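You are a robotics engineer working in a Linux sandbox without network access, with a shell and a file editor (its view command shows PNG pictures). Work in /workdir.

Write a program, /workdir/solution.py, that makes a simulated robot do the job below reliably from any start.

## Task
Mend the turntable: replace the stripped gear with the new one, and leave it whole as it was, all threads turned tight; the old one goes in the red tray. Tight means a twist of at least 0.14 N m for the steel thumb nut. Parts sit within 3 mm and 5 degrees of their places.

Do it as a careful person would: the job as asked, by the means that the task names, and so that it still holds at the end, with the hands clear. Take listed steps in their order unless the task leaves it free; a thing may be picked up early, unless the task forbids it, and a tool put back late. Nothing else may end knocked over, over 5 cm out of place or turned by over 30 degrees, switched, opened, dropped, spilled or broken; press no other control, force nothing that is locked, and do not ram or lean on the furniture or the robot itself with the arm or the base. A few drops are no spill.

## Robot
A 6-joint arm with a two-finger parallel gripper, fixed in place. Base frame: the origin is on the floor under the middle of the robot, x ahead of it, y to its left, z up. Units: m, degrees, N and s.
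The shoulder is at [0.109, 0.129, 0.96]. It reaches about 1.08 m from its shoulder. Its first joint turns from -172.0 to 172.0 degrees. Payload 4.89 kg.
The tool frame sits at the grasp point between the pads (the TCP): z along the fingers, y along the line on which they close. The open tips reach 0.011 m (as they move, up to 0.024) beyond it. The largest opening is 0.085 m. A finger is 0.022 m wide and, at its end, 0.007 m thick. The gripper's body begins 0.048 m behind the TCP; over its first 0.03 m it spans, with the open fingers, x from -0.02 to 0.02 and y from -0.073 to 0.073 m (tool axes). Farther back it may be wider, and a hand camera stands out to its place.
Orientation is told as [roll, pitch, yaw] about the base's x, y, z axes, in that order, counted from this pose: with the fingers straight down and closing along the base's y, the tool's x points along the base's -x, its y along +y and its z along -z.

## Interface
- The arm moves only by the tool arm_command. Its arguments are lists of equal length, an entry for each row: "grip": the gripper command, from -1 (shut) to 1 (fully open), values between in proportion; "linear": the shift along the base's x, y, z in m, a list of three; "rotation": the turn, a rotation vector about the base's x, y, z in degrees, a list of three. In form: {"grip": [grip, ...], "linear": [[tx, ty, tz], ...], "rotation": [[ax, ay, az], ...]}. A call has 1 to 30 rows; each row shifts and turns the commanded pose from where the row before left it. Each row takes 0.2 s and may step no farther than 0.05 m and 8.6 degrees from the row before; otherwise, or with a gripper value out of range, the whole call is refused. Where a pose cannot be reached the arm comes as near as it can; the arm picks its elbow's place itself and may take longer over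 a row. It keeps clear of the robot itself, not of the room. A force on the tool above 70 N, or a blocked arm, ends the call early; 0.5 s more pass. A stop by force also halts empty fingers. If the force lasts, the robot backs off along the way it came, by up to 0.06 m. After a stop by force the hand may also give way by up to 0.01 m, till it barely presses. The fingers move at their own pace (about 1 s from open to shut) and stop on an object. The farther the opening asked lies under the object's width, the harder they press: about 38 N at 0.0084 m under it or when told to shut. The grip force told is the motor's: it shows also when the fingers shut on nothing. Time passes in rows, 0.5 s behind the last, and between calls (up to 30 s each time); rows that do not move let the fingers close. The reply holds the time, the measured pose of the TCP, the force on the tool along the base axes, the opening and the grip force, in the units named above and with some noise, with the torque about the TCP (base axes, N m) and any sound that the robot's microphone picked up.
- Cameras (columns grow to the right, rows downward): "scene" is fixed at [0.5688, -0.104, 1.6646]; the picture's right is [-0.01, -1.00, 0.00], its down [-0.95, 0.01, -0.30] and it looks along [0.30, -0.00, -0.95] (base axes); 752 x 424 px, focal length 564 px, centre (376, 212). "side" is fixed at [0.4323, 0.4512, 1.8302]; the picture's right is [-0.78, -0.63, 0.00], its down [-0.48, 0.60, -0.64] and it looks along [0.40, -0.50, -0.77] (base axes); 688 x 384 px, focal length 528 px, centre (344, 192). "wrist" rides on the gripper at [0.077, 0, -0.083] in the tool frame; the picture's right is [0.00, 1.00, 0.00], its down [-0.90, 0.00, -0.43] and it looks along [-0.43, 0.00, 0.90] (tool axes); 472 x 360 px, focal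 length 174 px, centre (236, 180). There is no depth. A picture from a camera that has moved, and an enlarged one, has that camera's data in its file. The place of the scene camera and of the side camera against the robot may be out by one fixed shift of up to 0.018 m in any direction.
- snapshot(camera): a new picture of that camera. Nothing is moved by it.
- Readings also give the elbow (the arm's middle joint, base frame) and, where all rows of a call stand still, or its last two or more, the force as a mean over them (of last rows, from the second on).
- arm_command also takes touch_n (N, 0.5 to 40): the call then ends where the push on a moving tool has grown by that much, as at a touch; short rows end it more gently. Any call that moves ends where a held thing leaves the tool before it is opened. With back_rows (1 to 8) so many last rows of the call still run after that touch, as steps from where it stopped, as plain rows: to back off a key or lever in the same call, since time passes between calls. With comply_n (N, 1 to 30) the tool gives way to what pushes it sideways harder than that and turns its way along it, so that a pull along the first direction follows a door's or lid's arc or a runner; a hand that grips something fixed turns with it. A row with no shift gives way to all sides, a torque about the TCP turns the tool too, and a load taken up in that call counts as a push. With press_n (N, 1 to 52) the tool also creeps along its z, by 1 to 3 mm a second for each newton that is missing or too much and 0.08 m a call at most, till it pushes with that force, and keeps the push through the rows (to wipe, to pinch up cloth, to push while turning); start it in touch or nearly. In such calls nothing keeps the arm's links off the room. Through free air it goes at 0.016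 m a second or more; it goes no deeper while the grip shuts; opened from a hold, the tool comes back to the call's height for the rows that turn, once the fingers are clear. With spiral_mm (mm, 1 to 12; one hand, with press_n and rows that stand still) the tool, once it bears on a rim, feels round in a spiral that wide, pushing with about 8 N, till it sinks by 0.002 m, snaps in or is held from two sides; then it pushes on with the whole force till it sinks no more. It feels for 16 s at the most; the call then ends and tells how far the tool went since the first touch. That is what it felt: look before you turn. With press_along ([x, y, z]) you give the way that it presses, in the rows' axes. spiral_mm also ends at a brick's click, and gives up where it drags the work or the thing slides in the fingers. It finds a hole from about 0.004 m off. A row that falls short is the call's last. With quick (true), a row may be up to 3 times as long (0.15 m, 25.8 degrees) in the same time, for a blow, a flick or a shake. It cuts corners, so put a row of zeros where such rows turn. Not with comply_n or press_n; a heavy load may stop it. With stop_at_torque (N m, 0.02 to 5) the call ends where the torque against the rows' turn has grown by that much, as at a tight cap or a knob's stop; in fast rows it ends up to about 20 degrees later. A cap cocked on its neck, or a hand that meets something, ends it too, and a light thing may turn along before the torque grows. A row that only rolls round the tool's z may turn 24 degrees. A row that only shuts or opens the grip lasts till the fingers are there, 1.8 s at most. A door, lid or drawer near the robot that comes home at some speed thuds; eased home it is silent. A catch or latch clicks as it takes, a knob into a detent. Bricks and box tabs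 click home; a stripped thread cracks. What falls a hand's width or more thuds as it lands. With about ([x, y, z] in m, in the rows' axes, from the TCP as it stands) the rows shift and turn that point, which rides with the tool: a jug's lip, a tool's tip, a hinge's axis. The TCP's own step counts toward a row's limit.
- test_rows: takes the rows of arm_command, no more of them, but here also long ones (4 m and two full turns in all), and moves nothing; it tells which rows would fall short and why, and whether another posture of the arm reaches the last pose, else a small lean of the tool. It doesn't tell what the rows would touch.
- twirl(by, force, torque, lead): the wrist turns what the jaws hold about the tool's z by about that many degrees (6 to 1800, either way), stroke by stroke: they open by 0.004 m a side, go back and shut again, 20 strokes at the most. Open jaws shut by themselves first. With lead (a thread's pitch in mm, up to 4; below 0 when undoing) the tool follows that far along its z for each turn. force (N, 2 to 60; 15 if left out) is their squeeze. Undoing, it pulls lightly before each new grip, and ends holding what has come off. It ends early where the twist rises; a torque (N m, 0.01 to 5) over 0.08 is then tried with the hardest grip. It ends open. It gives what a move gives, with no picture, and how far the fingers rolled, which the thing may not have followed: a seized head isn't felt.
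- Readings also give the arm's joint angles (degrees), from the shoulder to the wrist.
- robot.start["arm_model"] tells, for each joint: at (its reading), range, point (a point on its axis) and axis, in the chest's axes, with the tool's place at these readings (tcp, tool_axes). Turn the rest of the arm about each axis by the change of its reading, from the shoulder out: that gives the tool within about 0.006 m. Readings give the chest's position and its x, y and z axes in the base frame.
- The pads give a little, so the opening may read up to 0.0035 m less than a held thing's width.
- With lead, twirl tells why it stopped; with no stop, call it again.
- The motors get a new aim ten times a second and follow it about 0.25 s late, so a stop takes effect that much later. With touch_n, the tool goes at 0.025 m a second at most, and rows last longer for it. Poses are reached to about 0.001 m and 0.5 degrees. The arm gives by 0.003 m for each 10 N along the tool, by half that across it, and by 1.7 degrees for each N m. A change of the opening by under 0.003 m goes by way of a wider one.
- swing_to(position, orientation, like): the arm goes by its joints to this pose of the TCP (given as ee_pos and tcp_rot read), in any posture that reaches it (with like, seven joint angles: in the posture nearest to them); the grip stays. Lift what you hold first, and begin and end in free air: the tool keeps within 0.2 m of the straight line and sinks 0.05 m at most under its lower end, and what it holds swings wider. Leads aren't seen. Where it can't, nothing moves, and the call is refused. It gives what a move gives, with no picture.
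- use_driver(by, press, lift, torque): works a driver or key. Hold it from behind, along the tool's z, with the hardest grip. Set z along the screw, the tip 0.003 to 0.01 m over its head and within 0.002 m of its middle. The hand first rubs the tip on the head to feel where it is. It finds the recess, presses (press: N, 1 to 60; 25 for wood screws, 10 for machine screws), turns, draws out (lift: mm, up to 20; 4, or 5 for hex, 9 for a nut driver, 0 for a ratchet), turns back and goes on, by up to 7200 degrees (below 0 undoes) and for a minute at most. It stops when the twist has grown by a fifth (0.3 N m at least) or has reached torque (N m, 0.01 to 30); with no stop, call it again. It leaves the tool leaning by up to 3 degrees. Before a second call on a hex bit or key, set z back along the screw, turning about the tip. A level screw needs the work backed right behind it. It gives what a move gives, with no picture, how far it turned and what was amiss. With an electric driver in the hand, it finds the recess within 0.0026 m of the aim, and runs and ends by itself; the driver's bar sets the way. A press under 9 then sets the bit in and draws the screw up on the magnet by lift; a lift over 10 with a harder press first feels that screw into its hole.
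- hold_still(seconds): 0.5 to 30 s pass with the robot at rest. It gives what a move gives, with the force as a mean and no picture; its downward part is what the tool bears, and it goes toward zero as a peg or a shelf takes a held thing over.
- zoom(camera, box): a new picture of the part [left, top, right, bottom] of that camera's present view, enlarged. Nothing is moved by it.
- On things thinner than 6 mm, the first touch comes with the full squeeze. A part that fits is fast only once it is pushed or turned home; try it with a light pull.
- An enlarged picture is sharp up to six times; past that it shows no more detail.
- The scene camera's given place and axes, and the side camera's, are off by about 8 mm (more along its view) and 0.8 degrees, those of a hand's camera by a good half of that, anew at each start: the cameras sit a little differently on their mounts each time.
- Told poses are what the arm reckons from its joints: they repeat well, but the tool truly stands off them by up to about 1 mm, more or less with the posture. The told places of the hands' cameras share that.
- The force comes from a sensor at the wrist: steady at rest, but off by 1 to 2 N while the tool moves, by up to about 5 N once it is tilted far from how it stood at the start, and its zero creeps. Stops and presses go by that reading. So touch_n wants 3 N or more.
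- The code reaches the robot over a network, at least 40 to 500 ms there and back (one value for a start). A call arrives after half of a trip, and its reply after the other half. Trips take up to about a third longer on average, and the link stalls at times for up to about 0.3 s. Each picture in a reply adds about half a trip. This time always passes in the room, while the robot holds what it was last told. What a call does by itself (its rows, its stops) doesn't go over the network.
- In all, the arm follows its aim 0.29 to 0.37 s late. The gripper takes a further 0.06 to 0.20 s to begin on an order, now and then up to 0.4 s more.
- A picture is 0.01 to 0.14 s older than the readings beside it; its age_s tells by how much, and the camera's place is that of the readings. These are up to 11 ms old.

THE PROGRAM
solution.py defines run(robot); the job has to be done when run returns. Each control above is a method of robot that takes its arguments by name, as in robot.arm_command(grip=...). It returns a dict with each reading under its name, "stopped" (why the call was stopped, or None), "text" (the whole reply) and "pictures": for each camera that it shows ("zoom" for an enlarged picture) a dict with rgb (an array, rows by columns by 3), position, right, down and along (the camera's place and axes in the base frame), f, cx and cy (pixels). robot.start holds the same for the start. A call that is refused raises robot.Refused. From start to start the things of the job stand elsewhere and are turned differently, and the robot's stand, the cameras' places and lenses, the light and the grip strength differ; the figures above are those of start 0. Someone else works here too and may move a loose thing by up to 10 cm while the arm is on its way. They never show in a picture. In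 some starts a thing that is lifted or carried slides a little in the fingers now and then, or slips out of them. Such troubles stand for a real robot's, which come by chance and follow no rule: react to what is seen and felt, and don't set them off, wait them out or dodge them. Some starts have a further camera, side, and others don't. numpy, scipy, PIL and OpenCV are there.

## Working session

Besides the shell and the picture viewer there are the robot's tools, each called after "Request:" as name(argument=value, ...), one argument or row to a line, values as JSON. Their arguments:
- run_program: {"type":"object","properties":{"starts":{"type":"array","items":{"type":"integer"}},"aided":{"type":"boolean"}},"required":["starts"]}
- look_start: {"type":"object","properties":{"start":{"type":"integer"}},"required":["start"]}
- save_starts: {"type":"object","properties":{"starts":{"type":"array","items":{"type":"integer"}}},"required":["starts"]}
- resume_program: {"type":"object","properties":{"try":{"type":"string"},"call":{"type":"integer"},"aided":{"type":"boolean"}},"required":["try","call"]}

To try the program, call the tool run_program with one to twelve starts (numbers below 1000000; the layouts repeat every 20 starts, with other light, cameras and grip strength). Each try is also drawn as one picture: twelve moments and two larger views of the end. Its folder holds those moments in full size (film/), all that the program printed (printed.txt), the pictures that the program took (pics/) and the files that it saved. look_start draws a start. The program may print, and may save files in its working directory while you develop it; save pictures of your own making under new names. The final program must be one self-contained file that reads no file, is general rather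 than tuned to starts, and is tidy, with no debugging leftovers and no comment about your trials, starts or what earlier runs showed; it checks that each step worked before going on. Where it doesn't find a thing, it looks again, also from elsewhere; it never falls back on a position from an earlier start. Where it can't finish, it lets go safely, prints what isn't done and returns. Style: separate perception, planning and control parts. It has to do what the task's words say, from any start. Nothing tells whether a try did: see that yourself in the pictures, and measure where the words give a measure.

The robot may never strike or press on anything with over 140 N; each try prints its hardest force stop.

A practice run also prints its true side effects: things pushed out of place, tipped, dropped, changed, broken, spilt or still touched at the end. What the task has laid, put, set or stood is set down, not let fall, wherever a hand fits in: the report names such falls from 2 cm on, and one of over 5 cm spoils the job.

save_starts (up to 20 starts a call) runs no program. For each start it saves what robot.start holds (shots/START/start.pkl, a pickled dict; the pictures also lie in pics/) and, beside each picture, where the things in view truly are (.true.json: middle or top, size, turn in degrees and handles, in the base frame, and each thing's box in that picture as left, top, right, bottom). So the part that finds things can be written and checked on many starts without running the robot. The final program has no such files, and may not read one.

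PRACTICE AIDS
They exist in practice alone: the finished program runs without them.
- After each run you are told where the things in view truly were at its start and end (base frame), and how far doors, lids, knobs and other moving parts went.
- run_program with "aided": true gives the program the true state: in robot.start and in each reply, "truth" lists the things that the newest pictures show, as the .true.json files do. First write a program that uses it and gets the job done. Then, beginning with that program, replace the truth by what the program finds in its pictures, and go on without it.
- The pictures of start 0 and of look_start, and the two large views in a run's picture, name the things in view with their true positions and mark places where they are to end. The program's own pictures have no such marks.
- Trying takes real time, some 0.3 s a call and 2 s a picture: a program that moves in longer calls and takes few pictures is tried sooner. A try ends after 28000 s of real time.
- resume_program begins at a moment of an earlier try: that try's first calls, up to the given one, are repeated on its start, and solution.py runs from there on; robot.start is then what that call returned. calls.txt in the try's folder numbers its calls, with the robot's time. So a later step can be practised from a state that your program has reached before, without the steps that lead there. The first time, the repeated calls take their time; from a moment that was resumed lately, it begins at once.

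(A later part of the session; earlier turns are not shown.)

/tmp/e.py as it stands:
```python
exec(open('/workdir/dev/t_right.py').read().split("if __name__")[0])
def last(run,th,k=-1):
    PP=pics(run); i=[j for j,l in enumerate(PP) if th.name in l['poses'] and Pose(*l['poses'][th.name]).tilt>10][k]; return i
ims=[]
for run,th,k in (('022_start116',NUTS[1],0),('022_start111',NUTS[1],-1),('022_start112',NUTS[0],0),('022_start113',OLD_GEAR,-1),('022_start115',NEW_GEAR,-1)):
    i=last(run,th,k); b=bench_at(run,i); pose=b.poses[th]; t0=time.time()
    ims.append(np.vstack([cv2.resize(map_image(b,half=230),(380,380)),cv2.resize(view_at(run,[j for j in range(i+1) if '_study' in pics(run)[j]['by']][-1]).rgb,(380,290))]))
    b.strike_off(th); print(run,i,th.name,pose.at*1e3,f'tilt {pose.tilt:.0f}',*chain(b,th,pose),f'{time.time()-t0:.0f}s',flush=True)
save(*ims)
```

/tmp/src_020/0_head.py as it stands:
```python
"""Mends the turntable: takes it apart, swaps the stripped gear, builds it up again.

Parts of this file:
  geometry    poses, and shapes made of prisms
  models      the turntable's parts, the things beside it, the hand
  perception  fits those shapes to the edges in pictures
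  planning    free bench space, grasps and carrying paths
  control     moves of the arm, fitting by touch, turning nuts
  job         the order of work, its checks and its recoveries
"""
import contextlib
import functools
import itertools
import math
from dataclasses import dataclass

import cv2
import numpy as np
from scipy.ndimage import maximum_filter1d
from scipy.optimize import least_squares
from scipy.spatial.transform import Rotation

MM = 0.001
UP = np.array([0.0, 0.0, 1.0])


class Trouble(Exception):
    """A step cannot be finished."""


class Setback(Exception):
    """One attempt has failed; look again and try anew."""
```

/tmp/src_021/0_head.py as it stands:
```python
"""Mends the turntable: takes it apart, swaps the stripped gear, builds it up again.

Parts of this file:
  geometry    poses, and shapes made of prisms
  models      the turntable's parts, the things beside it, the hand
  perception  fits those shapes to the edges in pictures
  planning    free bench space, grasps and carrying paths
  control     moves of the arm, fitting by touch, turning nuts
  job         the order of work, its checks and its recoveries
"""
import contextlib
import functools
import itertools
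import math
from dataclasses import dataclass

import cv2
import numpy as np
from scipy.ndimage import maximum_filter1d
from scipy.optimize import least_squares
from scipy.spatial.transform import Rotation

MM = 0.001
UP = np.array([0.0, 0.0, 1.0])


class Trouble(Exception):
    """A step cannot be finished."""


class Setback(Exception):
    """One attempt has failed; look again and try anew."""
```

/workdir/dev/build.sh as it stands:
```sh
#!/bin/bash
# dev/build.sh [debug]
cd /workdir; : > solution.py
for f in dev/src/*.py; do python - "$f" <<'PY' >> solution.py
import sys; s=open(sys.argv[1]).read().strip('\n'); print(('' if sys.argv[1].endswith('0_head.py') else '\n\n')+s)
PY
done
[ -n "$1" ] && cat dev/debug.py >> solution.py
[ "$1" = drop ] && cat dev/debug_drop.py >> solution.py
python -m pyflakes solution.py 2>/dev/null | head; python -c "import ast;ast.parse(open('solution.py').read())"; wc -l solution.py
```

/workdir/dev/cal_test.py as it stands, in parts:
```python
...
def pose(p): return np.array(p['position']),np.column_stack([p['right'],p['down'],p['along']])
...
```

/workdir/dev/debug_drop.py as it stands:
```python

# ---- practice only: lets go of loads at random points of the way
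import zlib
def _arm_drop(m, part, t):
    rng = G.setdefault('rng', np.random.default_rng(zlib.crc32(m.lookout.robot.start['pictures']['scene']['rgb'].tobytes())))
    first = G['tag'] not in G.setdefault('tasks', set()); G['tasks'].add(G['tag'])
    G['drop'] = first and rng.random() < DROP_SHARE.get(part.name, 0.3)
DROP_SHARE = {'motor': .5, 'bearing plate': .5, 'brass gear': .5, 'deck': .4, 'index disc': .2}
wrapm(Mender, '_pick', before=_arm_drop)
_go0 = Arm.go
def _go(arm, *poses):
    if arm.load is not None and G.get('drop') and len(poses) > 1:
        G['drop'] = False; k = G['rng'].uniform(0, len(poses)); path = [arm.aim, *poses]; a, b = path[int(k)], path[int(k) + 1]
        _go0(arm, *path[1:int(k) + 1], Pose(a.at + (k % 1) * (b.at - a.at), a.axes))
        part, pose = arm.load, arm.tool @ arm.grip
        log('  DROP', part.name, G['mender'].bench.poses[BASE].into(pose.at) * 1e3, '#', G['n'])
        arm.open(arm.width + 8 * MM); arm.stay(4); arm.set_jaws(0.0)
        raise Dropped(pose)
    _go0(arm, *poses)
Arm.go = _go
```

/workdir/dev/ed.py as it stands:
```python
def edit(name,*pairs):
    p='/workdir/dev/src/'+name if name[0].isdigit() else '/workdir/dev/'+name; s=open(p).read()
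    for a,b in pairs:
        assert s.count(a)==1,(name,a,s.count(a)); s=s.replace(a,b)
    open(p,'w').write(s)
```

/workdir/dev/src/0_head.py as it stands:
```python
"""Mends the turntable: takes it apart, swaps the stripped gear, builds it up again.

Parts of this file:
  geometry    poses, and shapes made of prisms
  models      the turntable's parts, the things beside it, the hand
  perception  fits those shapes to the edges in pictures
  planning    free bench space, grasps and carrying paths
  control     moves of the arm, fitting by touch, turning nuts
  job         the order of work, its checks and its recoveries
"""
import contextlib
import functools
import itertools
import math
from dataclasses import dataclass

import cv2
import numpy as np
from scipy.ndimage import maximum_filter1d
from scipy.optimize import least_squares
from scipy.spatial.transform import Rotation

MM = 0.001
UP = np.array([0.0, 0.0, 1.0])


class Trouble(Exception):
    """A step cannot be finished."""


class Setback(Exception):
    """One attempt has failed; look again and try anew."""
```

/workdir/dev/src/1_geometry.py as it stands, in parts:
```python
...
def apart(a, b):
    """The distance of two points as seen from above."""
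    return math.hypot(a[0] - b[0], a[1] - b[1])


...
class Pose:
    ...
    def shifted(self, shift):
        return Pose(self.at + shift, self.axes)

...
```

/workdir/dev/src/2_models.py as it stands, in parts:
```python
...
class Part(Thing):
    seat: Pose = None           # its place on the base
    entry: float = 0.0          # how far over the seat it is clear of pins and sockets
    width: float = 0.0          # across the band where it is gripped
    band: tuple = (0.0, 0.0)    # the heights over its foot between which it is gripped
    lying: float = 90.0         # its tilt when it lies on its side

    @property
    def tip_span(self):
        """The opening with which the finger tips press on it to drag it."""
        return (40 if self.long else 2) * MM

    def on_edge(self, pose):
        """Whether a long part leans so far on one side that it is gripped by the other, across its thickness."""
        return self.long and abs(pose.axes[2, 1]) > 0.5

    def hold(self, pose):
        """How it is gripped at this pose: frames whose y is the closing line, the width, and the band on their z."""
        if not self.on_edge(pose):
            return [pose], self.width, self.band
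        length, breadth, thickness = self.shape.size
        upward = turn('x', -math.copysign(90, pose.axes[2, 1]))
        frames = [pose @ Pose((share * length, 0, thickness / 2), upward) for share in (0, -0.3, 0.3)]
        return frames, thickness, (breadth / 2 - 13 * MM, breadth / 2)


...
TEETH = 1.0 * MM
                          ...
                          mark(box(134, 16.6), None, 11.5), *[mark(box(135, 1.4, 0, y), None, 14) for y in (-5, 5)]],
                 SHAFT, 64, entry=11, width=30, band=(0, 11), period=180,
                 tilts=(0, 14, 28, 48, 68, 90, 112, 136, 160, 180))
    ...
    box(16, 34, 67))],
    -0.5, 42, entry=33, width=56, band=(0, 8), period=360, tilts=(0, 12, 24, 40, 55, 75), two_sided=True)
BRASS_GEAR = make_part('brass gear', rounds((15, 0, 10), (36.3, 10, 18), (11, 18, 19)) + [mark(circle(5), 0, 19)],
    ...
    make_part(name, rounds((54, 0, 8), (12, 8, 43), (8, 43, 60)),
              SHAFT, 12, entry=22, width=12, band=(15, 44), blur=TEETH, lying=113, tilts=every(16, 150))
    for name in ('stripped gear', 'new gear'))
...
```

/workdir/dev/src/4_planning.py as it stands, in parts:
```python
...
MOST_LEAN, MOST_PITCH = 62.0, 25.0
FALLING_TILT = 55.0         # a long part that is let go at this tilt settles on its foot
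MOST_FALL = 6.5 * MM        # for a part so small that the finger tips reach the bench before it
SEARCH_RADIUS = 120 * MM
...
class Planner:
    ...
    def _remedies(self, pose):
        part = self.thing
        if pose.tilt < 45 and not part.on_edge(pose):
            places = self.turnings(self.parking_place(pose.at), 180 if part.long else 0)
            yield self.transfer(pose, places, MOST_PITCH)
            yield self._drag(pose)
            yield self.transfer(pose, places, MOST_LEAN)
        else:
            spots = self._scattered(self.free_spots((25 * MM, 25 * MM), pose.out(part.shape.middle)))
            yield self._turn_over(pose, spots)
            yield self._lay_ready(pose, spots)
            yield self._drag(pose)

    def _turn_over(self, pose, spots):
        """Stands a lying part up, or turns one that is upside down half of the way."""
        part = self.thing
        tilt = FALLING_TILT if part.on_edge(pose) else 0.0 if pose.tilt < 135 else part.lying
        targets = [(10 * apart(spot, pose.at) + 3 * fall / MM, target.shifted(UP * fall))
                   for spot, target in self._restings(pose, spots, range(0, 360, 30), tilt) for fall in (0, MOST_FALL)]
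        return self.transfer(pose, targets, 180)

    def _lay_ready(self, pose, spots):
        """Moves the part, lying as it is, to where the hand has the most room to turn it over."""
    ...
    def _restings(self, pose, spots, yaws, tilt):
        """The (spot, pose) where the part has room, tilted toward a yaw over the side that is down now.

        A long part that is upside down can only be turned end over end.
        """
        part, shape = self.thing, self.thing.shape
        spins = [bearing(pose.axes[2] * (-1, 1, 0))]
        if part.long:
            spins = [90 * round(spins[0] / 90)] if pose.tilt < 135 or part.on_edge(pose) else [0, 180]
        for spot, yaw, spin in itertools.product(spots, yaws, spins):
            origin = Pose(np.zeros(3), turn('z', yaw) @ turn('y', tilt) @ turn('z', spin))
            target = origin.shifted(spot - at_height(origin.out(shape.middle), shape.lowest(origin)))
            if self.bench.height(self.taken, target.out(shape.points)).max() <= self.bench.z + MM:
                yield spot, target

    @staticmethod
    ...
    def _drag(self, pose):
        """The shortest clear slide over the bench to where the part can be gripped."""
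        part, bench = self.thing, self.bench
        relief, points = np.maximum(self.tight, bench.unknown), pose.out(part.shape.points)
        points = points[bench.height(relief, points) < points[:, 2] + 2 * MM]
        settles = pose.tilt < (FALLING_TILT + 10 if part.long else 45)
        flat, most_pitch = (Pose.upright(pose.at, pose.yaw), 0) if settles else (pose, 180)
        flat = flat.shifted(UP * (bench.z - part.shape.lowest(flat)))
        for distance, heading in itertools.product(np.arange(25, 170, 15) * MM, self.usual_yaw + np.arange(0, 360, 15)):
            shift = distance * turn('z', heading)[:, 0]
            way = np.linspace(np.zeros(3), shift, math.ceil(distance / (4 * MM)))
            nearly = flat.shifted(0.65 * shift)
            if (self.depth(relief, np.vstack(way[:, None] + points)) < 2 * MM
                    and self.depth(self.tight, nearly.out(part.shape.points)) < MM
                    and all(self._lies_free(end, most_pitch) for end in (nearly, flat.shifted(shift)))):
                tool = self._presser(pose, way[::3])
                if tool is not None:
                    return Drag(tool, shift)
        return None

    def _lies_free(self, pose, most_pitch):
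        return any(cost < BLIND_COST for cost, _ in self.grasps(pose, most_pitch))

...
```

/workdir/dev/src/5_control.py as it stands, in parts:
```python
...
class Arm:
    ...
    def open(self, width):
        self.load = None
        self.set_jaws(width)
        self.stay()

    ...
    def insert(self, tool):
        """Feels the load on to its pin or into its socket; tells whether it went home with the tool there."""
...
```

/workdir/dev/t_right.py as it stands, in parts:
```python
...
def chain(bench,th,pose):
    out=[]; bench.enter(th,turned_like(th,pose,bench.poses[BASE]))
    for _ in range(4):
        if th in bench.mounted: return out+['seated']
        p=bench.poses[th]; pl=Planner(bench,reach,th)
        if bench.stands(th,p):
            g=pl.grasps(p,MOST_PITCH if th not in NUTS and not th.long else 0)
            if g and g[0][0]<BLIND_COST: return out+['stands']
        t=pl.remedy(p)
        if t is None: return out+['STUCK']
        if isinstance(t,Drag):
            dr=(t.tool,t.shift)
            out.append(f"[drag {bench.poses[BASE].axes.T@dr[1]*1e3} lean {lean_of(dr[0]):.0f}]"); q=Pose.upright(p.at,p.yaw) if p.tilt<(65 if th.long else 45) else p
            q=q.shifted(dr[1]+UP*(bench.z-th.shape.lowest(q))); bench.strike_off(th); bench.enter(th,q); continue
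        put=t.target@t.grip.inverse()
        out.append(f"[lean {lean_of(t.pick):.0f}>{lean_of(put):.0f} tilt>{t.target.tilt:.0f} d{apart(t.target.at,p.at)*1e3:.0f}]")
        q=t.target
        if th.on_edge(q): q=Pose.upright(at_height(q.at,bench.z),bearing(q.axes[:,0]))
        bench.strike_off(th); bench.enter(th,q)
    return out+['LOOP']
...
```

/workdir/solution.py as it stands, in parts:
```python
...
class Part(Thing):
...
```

View /tmp/m.png

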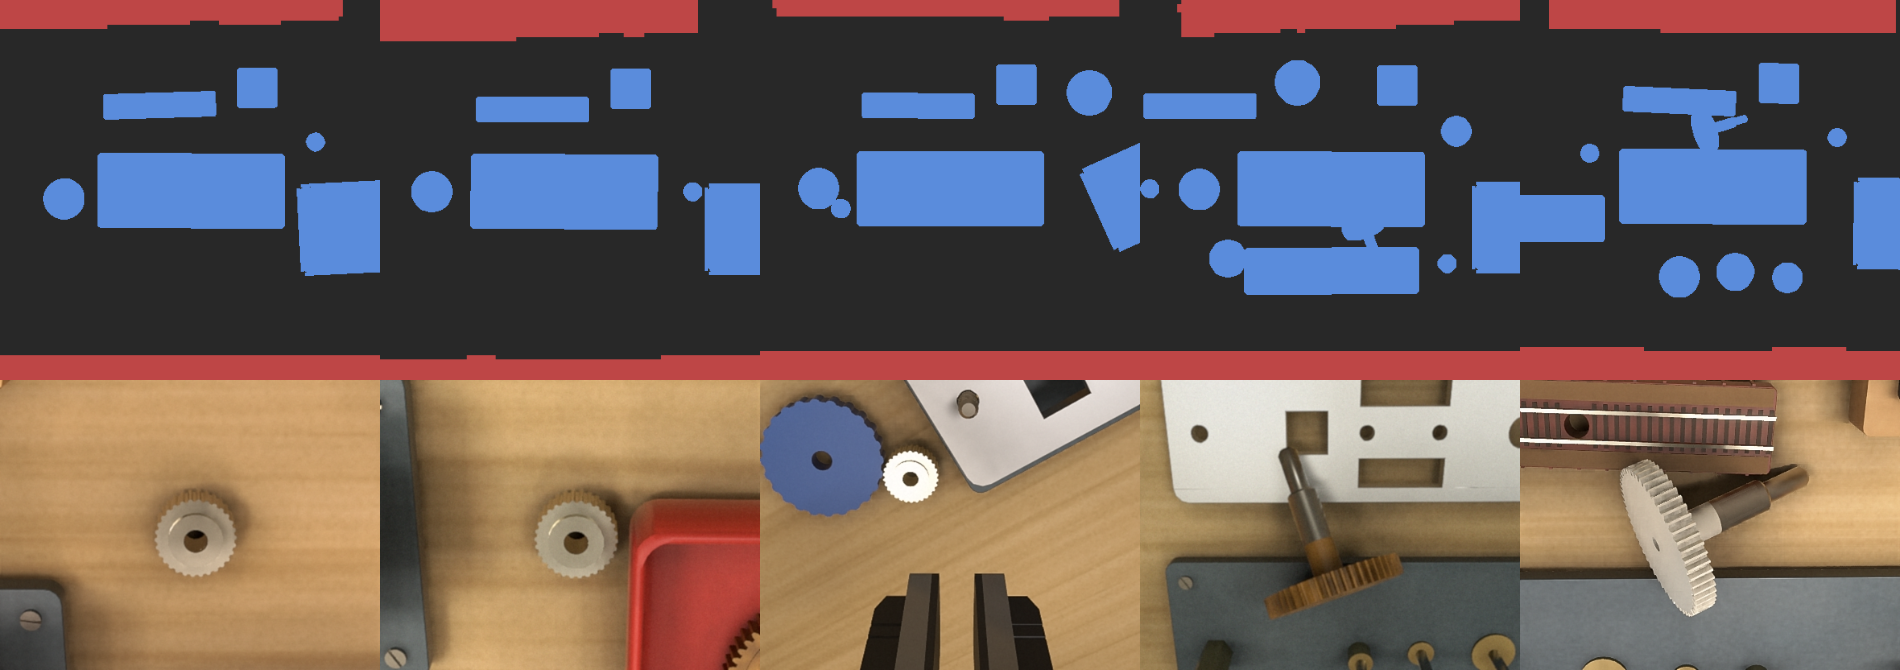

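```bash
cd /workdir; cat > /tmp/ed1.py <<'E'
import sys; sys.path.insert(0,'/workdir/dev'); from ed import edit
edit('2_models.py',("""    lying: float = 90.0         # its tilt when it lies on its side
""","""    lying: float = 90.0         # its tilt when it lies on its side
    settling: float = 0.0       # a tilt from which it falls on to its foot
"""),
("band=(0, 11), period=180,","band=(0, 11), period=180, settling=55,"),
("band=(0, 8), period=360, tilts=(0, 12, 24, 40, 55, 75), two_sided=True)","band=(0, 8), period=360, settling=55, tilts=(0, 12, 24, 40, 55, 75),\n    two_sided=True)"),
("blur=TEETH, lying=113, tilts","blur=TEETH, lying=113, settling=25, tilts"))
edit('4_planning.py',("""FALLING_TILT = 55.0         # a long part that is let go at this tilt settles on its foot
""",""),
("""        tilt = FALLING_TILT if part.on_edge(pose) else 0.0 if pose.tilt < 135 else part.lying
        targets = [(10 * apart(spot, pose.at) + 3 * fall / MM, target.shifted(UP * fall))
                   for spot, target in self._restings(pose, spots, range(0, 360, 30), tilt) for fall in (0, MOST_FALL)]
""","""        if part.long:
            tilts = {part.settling if part.on_edge(pose) else 0.0 if pose.tilt < 135 else part.lying}
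        else:
            tilts = {0.0, part.settling} if pose.tilt < 135 else {part.lying}
        targets = [(10 * apart(spot, pose.at) + tilt / 6 + 3 * fall / MM, target.shifted(UP * fall))
                   for tilt, fall in itertools.product(tilts, (0, MOST_FALL))
                   for spot, target in self._restings(pose, spots, range(0, 360, 30), tilt)]
"""),
("settles = pose.tilt < (FALLING_TILT + 10 if part.long else 45)","settles = pose.tilt < max(45, part.settling + 10)"),
("""            yield self._lay_ready(pose, spots)
            yield self._drag(pose)
""","""            yield self._lay_ready(pose, spots)
            if part.long or not self._lies_free(pose, 180):
                yield self._drag(pose)
"""))
s=open('/workdir/dev/t_right.py').read()
s=s.replace("if th.on_edge(q): q=","if th.on_edge(q) or q.tilt<30: q=")
open('/workdir/dev/t_right.py','w').write(s)
E
python /tmp/ed1.py; export OMP_NUM_THREADS=1; sed -i 's/^save.*//' /tmp/e.py; python /tmp/e.py & grep -v '^      #' runs/022_start114/log.txt | grep -E "DROP|motor rest|enter|pick motor|pick thumb nut at the motor|pick bear|drag" | sed -e 's/  */ /g'| cut -c1-150 | head -40; wait
```

```text
 search[12] motor rest 4s 
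 enter deck [939.9 79.4 739.8] tilt 0 yaw 90 
 enter index disc [830.3 199.7 739.8] tilt 0 yaw 90 
 pick motor [ 839.3 -129. 825.5] yaw -60 lean 5 -> [ 964. -159.4 796.5] yaw -60 lean 5
 DROP motor [-59.2 -41.3 75.4] # 74
 enter motor [ 962.2 -231.4 755.8] tilt 95 yaw 71 
 look[32] motor rest share 0.13 n 114 shift [14.8 -0.9 0. ] spin 3.5 | true-est [23.6 -5.8 -0.3] yaw -37.6 tilt 0/0
 search[35] motor rest 1s 
 enter motor rest [1003.4 -167.7 739.5] tilt 0 yaw 56 
 drag [-38.6 10.4 0. ]
 enter motor [ 956.3 -228.4 756.6] tilt 97 yaw 85 
 look[40] motor rest share 0.86 n 118 shift [-0.4 0. 0. ] spin -0.3 | true-est [-0. 0.7 -0.3] yaw 0.4 tilt 0/0
 drag [ -0. -25. 0.]
 enter motor [ 958.4 -233. 756.1] tilt 97 yaw 86 
 look[45] motor rest share 0.87 n 118 shift [ 0.2 0. -0. ] spin -0.0 | true-est [-0.2 0.6 -0.3] yaw 0.5 tilt 0/0
 drag [ -0. -25. 0.]
 enter motor [ 960. -255.7 756.5] tilt 97 yaw 87 
 look[50] motor rest share 0.87 n 118 shift [-0. 0.1 -0. ] spin -0.0 | true-est [-0.2 0.5 -0.3] yaw 0.5 tilt 0/0
 pick motor [ 963.3 -201.5 768.1] yaw 87 lean 47 -> [ 930. -202.7 792.4] yaw -90 lean 50
 enter motor [ 930.7 -220.5 739.8] tilt 0 yaw -90 
 look[58] motor rest share 0.86 n 118 shift [ 0.1 0.2 -0. ] spin 0.0 | true-est [-0.3 0.4 -0.3] yaw 0.5 tilt 0/0
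 pick motor [ 930.7 -216.9 795.7] yaw -90 lean 15 -> [1000.4 -165.4 797.7] yaw -35 lean 15
 look[61] motor rest share 0.85 n 112 shift [-0.1 -0.4 -0. ] spin 0.2 | true-est [-0.2 0.8 -0.3] yaw 0.3 tilt 0/0
 enter motor [1003.2 -167.8 741.8] tilt 0 yaw -34 
 enter thumb nut at the deck [770.1 129.7 739.8] tilt 0 yaw 90 
 pick thumb nut at the motor [ 839.8 -173. 817.8] yaw -90 lean 0 -> [ 919.7 -230.7 767.8] yaw -90 lean 0
 DROP thumb nut at the motor [-149.5 -79.6 33.6] # 292
 enter thumb nut at the motor [ 919.5 -230.2 739.6] tilt 1 yaw -262 
 pick bearing plate [840.1 -80.5 803.4] yaw -90 lean 0 -> [720.1 -79.9 761.4] yaw -90 lean 0
 DROP bearing plate [-0.6 10.9 85.8] # 313
 enter bearing plate [791.1 -81. 749.6] tilt 21 yaw -268 
 drag [-67.6 18.3 0. ]
 enter bearing plate [736.8 -68.3 739.6] tilt 0 yaw 90 
 enter brass gear [840.3 130. 739.8] tilt 0 yaw 90 
 enter black gear [740.8 190.2 739.8] tilt 0 yaw 90 
 enter stripped gear [ 811.3 -285.6 743.8] tilt 0 yaw 59 
 enter new gear [840.2 -43.2 751.8] tilt 0 yaw 90 mounted
 enter black gear [840. -76.7 751.8] tilt 0 yaw 90 mounted
 enter brass gear [ 840.2 -105.6 760.8] tilt 0 yaw 90 mounted
 pick bearing plate [736.8 -68.3 761.4] yaw -90 lean 0 -> [840.1 -80.7 803.4] yaw -90 lean 0
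022_start116 231 thumb nut at the motor [ 749.73 -130.6   750.63] tilt 179 [lean 44>45 tilt>90 d182] [lean 30>60 tilt>0 d75] stands 4s
022_start111 216 thumb nut at the motor [740.15 -85.64 750.51] tilt 178 [lean 2>0 tilt>180 d160] [lean 45>45 tilt>90 d5] [lean 45>45 tilt>0 d5] stands 17s
022_start112 42 thumb nut at the deck [715.39   1.81 752.04] tilt 170 [lean 34>40 tilt>180 d118] [lean 45>45 tilt>90 d6] [lean 45>45 tilt>0 d6] stands 28s
022_start113 100 stripped gear [699.4  -18.49 777.59] tilt 115 [lean 30>60 tilt>25 d229] stands 1s
022_start115 155 new gear [805.66 -68.01 766.56] tilt 113 [lean 43>45 tilt>25 d159] stands 1s
```

```bash
cd /workdir
dev/build.sh drop; python -m py_compile solution.py
```

```text
2055 solution.py
```

Request:
run_program(
  starts=[111,112,113,115,116,120,121,122],
  aided=true,
)

```text
start 111: the program ran to its end; ended at 1849 s after 870 calls; force stops 0; side effects: none; picture: runs/023_start111/film.png
truly, at the start (base frame, m): new gear middle [0.95, -0.161, 0.771], turned -176.0 degrees; black step gear middle [0.74, 0.073, 0.766], turned -90.0 degrees; brass step gear middle [0.74, 0.044, 0.771], turned -90.0 degrees; aluminium bearing plate middle [0.74, 0.069, 0.786], turned -90.0 degrees; turntable motor middle [0.74, 0.02, 0.796], turned -90.0 degrees; blue index disc middle [0.74, 0.107, 0.8], turned -90.0 degrees; turntable deck middle [0.74, 0.107, 0.811], turned -90.0 degrees; steel thumb nut middle [0.74, 0.162, 0.795], turned -90.0 degrees; steel thumb nut middle [0.74, -0.023, 0.795], turned -90.0 degrees; stripped gear middle [0.74, 0.107, 0.783], turned -90.0 degrees; red tray top [0.695, -0.155, 0.744], turned -90.0 degrees; purple tank wagon middle [0.603, -0.36, 0.756], turned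 -93.0 degrees; white goods wagon middle [0.603, -0.417, 0.756], turned -88.0 degrees; brown railcar middle [0.655, -0.302, 0.756], turned -89.0 degrees; blue coal wagon middle [0.603, -0.474, 0.751], turned -90.0 degrees; yellow tank wagon middle [0.603, -0.531, 0.756], turned -92.0 degrees
truly, at the end (base frame, m): new gear middle [0.74, 0.106, 0.783], turned -86.0 degrees; black step gear middle [0.74, 0.073, 0.766], turned -90.0 degrees; brass step gear middle [0.74, 0.044, 0.771], turned -87.0 degrees; aluminium bearing plate middle [0.741, 0.068, 0.786], turned -90.0 degrees; turntable motor middle [0.741, 0.019, 0.796], turned -90.0 degrees; blue index disc middle [0.741, 0.106, 0.8], turned -90.0 degrees; turntable deck middle [0.741, 0.106, 0.811], turned -90.0 degrees; steel thumb nut middle [0.74, 0.161, 0.795], turned 18.0 degrees; steel thumb nut middle [0.74, -0.024, 0.795], turned -47.0 degrees; stripped gear middle [0.696, -0.154, 0.775], turned 180.0 degrees; red tray top [0.695, -0.155, 0.744], turned -90.0 degrees; purple tank wagon middle [0.603, -0.36, 0.756], turned -93.0 degrees; white goods wagon middle [0.603, -0.417, 0.756], turned -88.0 degrees; brown railcar middle [0.655, -0.302, 0.756], turned -89.0 degrees; blue coal wagon middle [0.603, -0.474, 0.751], turned -90.0 degrees; yellow tank wagon middle [0.603, -0.531, 0.756], turned -92.0 degrees
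taking off the bearing plate: it slipped out of the fingers; trying again
taking off the brass gear: it slipped out of the fingers; trying again
fitting the brass gear: it slipped out of the fingers; trying again
fitting the thumb nut at the deck: the thumb nut at the deck is not where it was; trying again
fitting the thumb nut at the motor: it slipped out of the fingers; trying again
fitting the motor: it slipped out of the fingers; trying again
The turntable is mended, and the stripped gear is in the red tray.

start 112: the program ran to its end; ended at 1702 s after 761 calls; force stops 0; side effects: none; picture: runs/023_start112/film.png
truly, at the start (base frame, m): new gear middle [0.856, -0.298, 0.771], turned 86.0 degrees; black step gear middle [0.74, -0.127, 0.766], turned -90.0 degrees; brass step gear middle [0.74, -0.156, 0.771], turned -90.0 degrees; aluminium bearing plate middle [0.74, -0.131, 0.786], turned -90.0 degrees; turntable motor middle [0.74, -0.18, 0.796], turned -90.0 degrees; blue index disc middle [0.74, -0.093, 0.8], turned -90.0 degrees; turntable deck middle [0.74, -0.093, 0.811], turned -90.0 degrees; steel thumb nut middle [0.74, -0.038, 0.795], turned -90.0 degrees; steel thumb nut middle [0.74, -0.223, 0.795], turned -90.0 degrees; stripped gear middle [0.74, -0.093, 0.783], turned -90.0 degrees; red tray top [0.734, -0.359, 0.744], turned -66.0 degrees; purple tank wagon middle [0.603, -0.56, 0.756], turned -93.0 degrees; white goods wagon middle [0.603, -0.617, 0.756], turned -88.0 degrees
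truly, at the end (base frame, m): new gear middle [0.74, -0.093, 0.783], turned 174.0 degrees; black step gear middle [0.74, -0.126, 0.766], turned -90.0 degrees; brass step gear middle [0.74, -0.155, 0.771], turned -96.0 degrees; aluminium bearing plate middle [0.741, -0.13, 0.786], turned -90.0 degrees; turntable motor middle [0.741, -0.179, 0.796], turned -90.0 degrees; blue index disc middle [0.74, -0.093, 0.8], turned 89.0 degrees; turntable deck middle [0.74, -0.093, 0.811], turned -90.0 degrees; steel thumb nut middle [0.74, -0.038, 0.795], turned 165.0 degrees; steel thumb nut middle [0.74, -0.223, 0.795], turned 77.0 degrees; stripped gear middle [0.734, -0.359, 0.775], turned -156.0 degrees; red tray top [0.734, -0.359, 0.744], turned -66.0 degrees; purple tank wagon middle [0.603, -0.56, 0.756], turned -93.0 degrees; white goods wagon middle [0.603, -0.617, 0.756], turned -88.0 degrees
taking off the deck: it slipped out of the fingers; trying again
taking off the thumb nut at the deck: it slipped out of the fingers; trying again
taking off the bearing plate: it slipped out of the fingers; trying again
taking off the brass gear: it slipped out of the fingers; trying again
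fitting the new gear: it slipped out of the fingers; trying again
fitting the brass gear: it slipped out of the fingers; trying again
fitting the index disc: it slipped out of the fingers; trying again
The turntable is mended, and the stripped gear is in the red tray.

start 113: the program ran to its end; ended at 1323 s after 562 calls; force stops 0; side effects: none; picture: runs/023_start113/film.png
truly, at the start (base frame, m): new gear middle [0.868, 0.061, 0.771], turned 6.0 degrees; black step gear middle [0.74, 0.023, 0.766], turned -90.0 degrees; brass step gear middle [0.74, -0.006, 0.771], turned -90.0 degrees; aluminium bearing plate middle [0.74, 0.019, 0.786], turned -90.0 degrees; turntable motor middle [0.74, -0.03, 0.796], turned -90.0 degrees; blue index disc middle [0.74, 0.057, 0.8], turned -90.0 degrees; turntable deck middle [0.74, 0.057, 0.811], turned -90.0 degrees; steel thumb nut middle [0.74, -0.073, 0.795], turned -90.0 degrees; stripped gear middle [0.74, 0.057, 0.783], turned -90.0 degrees; red tray top [0.695, -0.205, 0.744], turned -90.0 degrees; turntable base middle [0.74, 0.02, 0.77], turned -90.0 degrees; red tray middle [0.695, -0.205, 0.755], turned -90.0 degrees
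truly, at the end (base frame, m): new gear middle [0.74, 0.057, 0.783], turned 101.0 degrees; black step gear middle [0.74, 0.023, 0.766], turned -90.0 degrees; brass step gear middle [0.74, -0.006, 0.771], turned -90.0 degrees; aluminium bearing plate middle [0.74, 0.02, 0.786], turned -90.0 degrees; turntable motor middle [0.865, -0.06, 0.767], turned -90.0 degrees; blue index disc middle [0.74, 0.181, 0.744], turned -91.0 degrees; turntable deck middle [0.84, 0.179, 0.747], turned -90.0 degrees; steel thumb nut middle [0.739, 0.141, 0.751], turned 178.0 degrees; steel thumb nut middle [0.65, -0.12, 0.745], turned -139.0 degrees; stripped gear middle [0.696, -0.205, 0.775], turned -93.0 degrees; red tray top [0.695, -0.205, 0.744], turned -90.0 degrees; turntable base middle [0.74, 0.02, 0.77], turned -90.0 degrees; red tray middle [0.695, -0.205, 0.755], turned -90.0 degrees
taking off the bearing plate: it slipped out of the fingers; trying again
taking off the black gear: it slipped out of the fingers; trying again
taking off the stripped gear: it slipped out of the fingers; trying again
fitting the new gear: it slipped out of the fingers; trying again
fitting the bearing plate: it slipped out of the fingers; trying again
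fitting the thumb nut at the deck: it slipped out of the fingers; trying again
fitting the thumb nut at the deck: it lies where the hand cannot take it; trying again
fitting the thumb nut at the deck: it lies where the hand cannot take it; trying again
fitting the thumb nut at the deck: it lies where the hand cannot take it; trying again
fitting the thumb nut at the deck: it lies where the hand cannot take it; trying again
fitting the thumb nut at the deck: it lies where the hand cannot take it; trying again
fitting the thumb nut at the deck: it lies where the hand cannot take it; trying again
fitting the thumb nut at the deck: it lies where the hand cannot take it; trying again
fitting the thumb nut at the deck: it lies where the hand cannot take it; trying again
Stopped: fitting the thumb nut at the deck failed 9 times. Not done: fitting the thumb nut at the deck; fitting the thumb nut at the motor; fitting the motor; fitting the index disc; fitting the deck; checking the tray.

start 115: the program ran to its end; ended at 1558 s after 647 calls; force stops 0; side effects: none; picture: runs/023_start115/film.png
truly, at the start (base frame, m): new gear middle [0.871, -0.331, 0.771], turned 90.0 degrees; black step gear middle [0.74, -0.077, 0.766], turned -90.0 degrees; brass step gear middle [0.74, -0.106, 0.771], turned -90.0 degrees; aluminium bearing plate middle [0.74, -0.081, 0.786], turned -90.0 degrees; turntable motor middle [0.74, -0.13, 0.796], turned -90.0 degrees; blue index disc middle [0.74, -0.043, 0.8], turned -90.0 degrees; turntable deck middle [0.74, -0.043, 0.811], turned -90.0 degrees; steel thumb nut middle [0.74, -0.173, 0.795], turned -90.0 degrees; stripped gear middle [0.74, -0.043, 0.783], turned -90.0 degrees; red tray top [0.695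, -0.305, 0.744], turned -90.0 degrees; turntable base middle [0.74, -0.08, 0.77], turned -90.0 degrees; red tray middle [0.695, -0.305, 0.755], turned -90.0 degrees; wooden motor rest middle [0.865, -0.16, 0.75], turned -90.0 degrees
truly, at the end (base frame, m): new gear middle [0.738, -0.043, 0.783], turned -101.0 degrees; black step gear middle [0.737, -0.077, 0.766], turned -92.0 degrees; brass step gear middle [0.736, -0.106, 0.771], turned -90.0 degrees; aluminium bearing plate middle [0.663, -0.075, 0.75], turned -92.0 degrees; turntable motor middle [0.873, -0.16, 0.767], turned -83.0 degrees; blue index disc middle [0.631, -0.04, 0.744], turned -90.0 degrees; turntable deck middle [0.843, -0.042, 0.747], turned -92.0 degrees; steel thumb nut middle [0.781, 0.07, 0.745], turned -32.0 degrees; steel thumb nut middle [0.8, -0.23, 0.745], turned -130.0 degrees; stripped gear middle [0.696, -0.305, 0.775], turned -176.0 degrees; red tray top [0.695, -0.305, 0.744], turned -90.0 degrees; turntable base middle [0.737, -0.08, 0.77], turned -91.0 degrees; red tray middle [0.695, -0.305, 0.755], turned -90.0 degrees
taking off the motor: it slipped out of the fingers; trying again
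taking off the thumb nut at the deck: it slipped out of the fingers; trying again
taking off the bearing plate: it slipped out of the fingers; trying again
taking off the black gear: it slipped out of the fingers; trying again
taking off the stripped gear: it slipped out of the fingers; trying again
fitting the new gear: it slipped out of the fingers; trying again
fitting the brass gear: it slipped out of the fingers; trying again
fitting the bearing plate: it slipped out of the fingers; trying again
fitting the bearing plate: it lies where the hand cannot take it; trying again
fitting the bearing plate: it lies where the hand cannot take it; trying again
fitting the bearing plate: it lies where the hand cannot take it; trying again
fitting the bearing plate: it lies where the hand cannot take it; trying again
fitting the bearing plate: it lies where the hand cannot take it; trying again
fitting the bearing plate: it lies where the hand cannot take it; trying again
fitting the bearing plate: it lies where the hand cannot take it; trying again
fitting the bearing plate: it lies where the hand cannot take it; trying again
Stopped: fitting the bearing plate failed 9 times. Not done: fitting the bearing plate; fitting the thumb nut at the deck; fitting the thumb nut at the motor; fitting the motor; fitting the index disc; fitting the deck; checking the tray.

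start 116: the program ran to its end; ended at 1777 s after 830 calls; force stops 0; side effects: none; picture: runs/023_start116/film.png
truly, at the start (base frame, m): new gear middle [0.811, -0.178, 0.771], turned 64.0 degrees; black step gear middle [0.69, 0.023, 0.766], turned -90.0 degrees; brass step gear middle [0.69, -0.006, 0.771], turned -90.0 degrees; aluminium bearing plate middle [0.69, 0.019, 0.786], turned -90.0 degrees; turntable motor middle [0.69, -0.03, 0.796], turned -90.0 degrees; blue index disc middle [0.69, 0.057, 0.8], turned -90.0 degrees; turntable deck middle [0.69, 0.057, 0.811], turned -90.0 degrees; steel thumb nut middle [0.69, 0.112, 0.795], turned -90.0 degrees; steel thumb nut middle [0.69, -0.073, 0.795], turned -90.0 degrees; stripped gear middle [0.69, 0.057, 0.783], turned -90.0 degrees; red tray top [0.646, -0.165, 0.744], turned -177.0 degrees; purple tank wagon middle [0.553, -0.41, 0.756], turned -93.0 degrees; white goods wagon middle [0.553, -0.467, 0.756], turned -88.0 degrees; brown railcar middle [0.605, -0.352, 0.756], turned -89.0 degrees; blue coal wagon middle [0.553, -0.524, 0.751], turned -90.0 degrees; yellow tank wagon middle [0.553, -0.581, 0.756], turned -92.0 degrees
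truly, at the end (base frame, m): new gear middle [0.69, 0.057, 0.783], turned 151.0 degrees; black step gear middle [0.69, 0.023, 0.766], turned -88.0 degrees; brass step gear middle [0.69, -0.006, 0.771], turned 102.0 degrees; aluminium bearing plate middle [0.69, 0.019, 0.786], turned -90.0 degrees; turntable motor middle [0.69, -0.03, 0.796], turned -90.0 degrees; blue index disc middle [0.69, 0.057, 0.8], turned -92.0 degrees; turntable deck middle [0.69, 0.057, 0.811], turned -90.0 degrees; steel thumb nut middle [0.69, 0.112, 0.795], turned 85.0 degrees; steel thumb nut middle [0.69, -0.073, 0.795], turned 73.0 degrees; stripped gear middle [0.646, -0.164, 0.775], turned -176.0 degrees; red tray top [0.646, -0.165, 0.744], turned -177.0 degrees; purple tank wagon middle [0.553, -0.41, 0.756], turned -93.0 degrees; white goods wagon middle [0.553, -0.467, 0.756], turned -88.0 degrees; brown railcar middle [0.605, -0.352, 0.756], turned -89.0 degrees; blue coal wagon middle [0.553, -0.524, 0.751], turned -90.0 degrees; yellow tank wagon middle [0.553, -0.581, 0.756], turned -92.0 degrees
taking off the index disc: it slipped out of the fingers; trying again
taking off the brass gear: it slipped out of the fingers; trying again
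fitting the new gear: it slipped out of the fingers; trying again
fitting the brass gear: it slipped out of the fingers; trying again
fitting the bearing plate: it slipped out of the fingers; trying again
fitting the thumb nut at the deck: it slipped out of the fingers; trying again
fitting the thumb nut at the motor: it slipped out of the fingers; trying again
fitting the motor: it slipped out of the fingers; trying again
The turntable is mended, and the stripped gear is in the red tray.

start 120: the program ran to its end; ended at 1507 s after 473 calls; force stops 0; side effects: none; picture: runs/023_start120/film.png
truly, at the start (base frame, m): new gear middle [0.962, -0.294, 0.771], turned 49.0 degrees; black step gear middle [0.84, -0.077, 0.766], turned -90.0 degrees; brass step gear middle [0.84, -0.106, 0.771], turned -90.0 degrees; aluminium bearing plate middle [0.84, -0.081, 0.786], turned -90.0 degrees; turntable motor middle [0.84, -0.13, 0.796], turned -90.0 degrees; blue index disc middle [0.84, -0.043, 0.8], turned -90.0 degrees; turntable deck middle [0.84, -0.043, 0.811], turned -90.0 degrees; steel thumb nut middle [0.84, -0.173, 0.795], turned -90.0 degrees; stripped gear middle [0.84, -0.043, 0.783], turned -90.0 degrees; red tray top [0.819, -0.284, 0.744], turned 171.0 degrees
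truly, at the end (base frame, m): new gear middle [0.962, -0.294, 0.771], turned 49.0 degrees; black step gear middle [0.84, -0.077, 0.766], turned -90.0 degrees; brass step gear middle [0.84, -0.106, 0.771], turned -90.0 degrees; aluminium bearing plate middle [0.813, -0.001, 0.772], turned -92.0 degrees; turntable motor middle [0.965, -0.16, 0.767], turned -90.0 degrees; blue index disc middle [0.73, -0.041, 0.744], turned -91.0 degrees; turntable deck middle [0.941, -0.041, 0.747], turned -90.0 degrees; steel thumb nut middle [0.926, 0.049, 0.745], turned 134.0 degrees; steel thumb nut middle [0.73, 0.131, 0.745], turned -102.0 degrees; stripped gear middle [0.841, -0.043, 0.783], turned -90.0 degrees; red tray top [0.819, -0.284, 0.744], turned 171.0 degrees
taking off the motor: it slipped out of the fingers; trying again
taking off the thumb nut at the deck: it slipped out of the fingers; trying again
taking off the thumb nut at the motor: it slipped out of the fingers; trying again
taking off the bearing plate: it slipped out of the fingers; trying again
taking off the bearing plate: it lies where the hand cannot take it; trying again
taking off the bearing plate: it lies where the hand cannot take it; trying again
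taking off the bearing plate: it lies where the hand cannot take it; trying again
taking off the bearing plate: it lies where the hand cannot take it; trying again
taking off the bearing plate: it lies where the hand cannot take it; trying again
taking off the bearing plate: it lies where the hand cannot take it; trying again
taking off the bearing plate: it lies where the hand cannot take it; trying again
taking off the bearing plate: it lies where the hand cannot take it; trying again
Stopped: taking off the bearing plate failed 9 times. Not done: taking off the bearing plate; taking off the brass gear; taking off the black gear; taking off the stripped gear; fitting the new gear; fitting the black gear; fitting the brass gear; fitting the bearing plate; fitting the thumb nut at the deck; fitting the thumb nut at the motor; fitting the motor; fitting the index disc; fitting the deck; checking the tray.

start 121: the program ran to its end; ended at 1608 s after 663 calls; force stops 0; side effects: none; picture: runs/023_start121/film.png
truly, at the start (base frame, m): new gear middle [0.808, -0.049, 0.771], turned 31.0 degrees; black step gear middle [0.69, -0.077, 0.766], turned -90.0 degrees; brass step gear middle [0.69, -0.106, 0.771], turned -90.0 degrees; aluminium bearing plate middle [0.69, -0.081, 0.786], turned -90.0 degrees; turntable motor middle [0.69, -0.13, 0.796], turned -90.0 degrees; blue index disc middle [0.69, -0.043, 0.8], turned -90.0 degrees; turntable deck middle [0.69, -0.043, 0.811], turned -90.0 degrees; steel thumb nut middle [0.69, 0.012, 0.795], turned -90.0 degrees; steel thumb nut middle [0.69, -0.173, 0.795], turned -90.0 degrees; stripped gear middle [0.69, -0.043, 0.783], turned -90.0 degrees; red tray top [0.645, -0.305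, 0.744], turned -90.0 degrees; turntable base middle [0.69, -0.08, 0.77], turned -90.0 degrees; red tray middle [0.645, -0.305, 0.755], turned -90.0 degrees; wooden motor rest middle [0.815, -0.16, 0.75], turned -90.0 degrees; black switch cap middle [0.76, 0.225, 0.748], turned -90.0 degrees
truly, at the end (base frame, m): new gear middle [0.689, -0.043, 0.783], turned 121.0 degrees; black step gear middle [0.689, -0.077, 0.766], turned -90.0 degrees; brass step gear middle [0.689, -0.106, 0.771], turned -89.0 degrees; aluminium bearing plate middle [0.69, -0.08, 0.786], turned -90.0 degrees; turntable motor middle [0.69, -0.13, 0.796], turned -90.0 degrees; blue index disc middle [0.689, -0.043, 0.8], turned -101.0 degrees; turntable deck middle [0.689, -0.043, 0.811], turned -90.0 degrees; steel thumb nut middle [0.689, 0.012, 0.795], turned 81.0 degrees; steel thumb nut middle [0.689, -0.173, 0.795], turned 70.0 degrees; stripped gear middle [0.645, -0.305, 0.775], turned 180.0 degrees; red tray top [0.645, -0.305, 0.744], turned -90.0 degrees; turntable base middle [0.689, -0.08, 0.77], turned -90.0 degrees; red tray middle [0.645, -0.305, 0.755], turned -90.0 degrees; wooden motor rest middle [0.815, -0.16, 0.75], turned -90.0 degrees; black switch cap middle [0.76, 0.225, 0.748], turned -90.0 degrees
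taking off the index disc: it slipped out of the fingers; trying again
taking off the motor: it slipped out of the fingers; trying again
taking off the thumb nut at the motor: it slipped out of the fingers; trying again
taking off the bearing plate: it slipped out of the fingers; trying again
taking off the brass gear: it slipped out of the fingers; trying again
taking off the black gear: it slipped out of the fingers; trying again
fitting the bearing plate: it slipped out of the fingers; trying again
fitting the index disc: it slipped out of the fingers; trying again
The turntable is mended, and the stripped gear is in the red tray.

start 122: the program ran to its end; ended at 1568 s after 645 calls; force stops 0; side effects: none; picture: runs/023_start122/film.png
truly, at the start (base frame, m): new gear middle [0.912, -0.289, 0.771], turned 52.0 degrees; black step gear middle [0.84, -0.027, 0.766], turned -90.0 degrees; brass step gear middle [0.84, -0.056, 0.771], turned -90.0 degrees; aluminium bearing plate middle [0.84, -0.031, 0.786], turned -90.0 degrees; turntable motor middle [0.84, -0.08, 0.796], turned -90.0 degrees; blue index disc middle [0.84, 0.007, 0.8], turned -90.0 degrees; turntable deck middle [0.84, 0.007, 0.811], turned -90.0 degrees; steel thumb nut middle [0.84, -0.123, 0.795], turned -90.0 degrees; stripped gear middle [0.84, 0.007, 0.783], turned -90.0 degrees; red tray top [0.795, -0.255, 0.744], turned -90.0 degrees; red tray middle [0.795, -0.255, 0.755], turned -90.0 degrees; turntable base middle [0.84, -0.03, 0.77], turned -90.0 degrees; brown railcar middle [0.755, -0.402, 0.756], turned -89.0 degrees
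truly, at the end (base frame, m): new gear middle [0.912, -0.289, 0.771], turned 52.0 degrees; black step gear middle [0.731, -0.111, 0.754], turned -90.0 degrees; brass step gear middle [0.91, -0.181, 0.75], turned -89.0 degrees; aluminium bearing plate middle [0.801, 0.21, 0.744], turned -90.0 degrees; turntable motor middle [0.965, -0.11, 0.767], turned 180.0 degrees; blue index disc middle [0.95, 0.009, 0.744], turned -90.0 degrees; turntable deck middle [0.724, 0.006, 0.747], turned -88.0 degrees; steel thumb nut middle [0.88, 0.119, 0.745], turned -152.0 degrees; steel thumb nut middle [0.75, -0.171, 0.745], turned -145.0 degrees; stripped gear middle [0.788, -0.071, 0.759], turned -57.0 degrees; red tray top [0.795, -0.255, 0.744], turned -90.0 degrees; red tray middle [0.795, -0.255, 0.755], turned -90.0 degrees; turntable base middle [0.84, -0.03, 0.77], turned -90.0 degrees; brown railcar middle [0.755, -0.402, 0.756], turned -89.0 degrees
taking off the deck: it slipped out of the fingers; trying again
taking off the motor: it slipped out of the fingers; trying again
taking off the motor: it slipped out of the fingers; trying again
taking off the bearing plate: it slipped out of the fingers; trying again
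taking off the brass gear: it slipped out of the fingers; trying again
taking off the stripped gear: it slipped out of the fingers; trying again
taking off the stripped gear: the fingers met something on the way to it; trying again
taking off the stripped gear: the fingers met something on the way to it; trying again
taking off the stripped gear: the fingers met something on the way to it; trying again
taking off the stripped gear: the stripped gear is not where it was; trying again
taking off the stripped gear: the fingers met something on the way to it; trying again
taking off the stripped gear: the fingers met something on the way to it; trying again
taking off the stripped gear: the fingers met something on the way to it; trying again
taking off the stripped gear: the fingers met something on the way to it; trying again
Stopped: taking off the stripped gear failed 9 times. Not done: taking off the stripped gear; fitting the new gear; fitting the black gear; fitting the brass gear; fitting the bearing plate; fitting the thumb nut at the deck; fitting the thumb nut at the motor; fitting the motor; fitting the index disc; fitting the deck; checking the tray.
```

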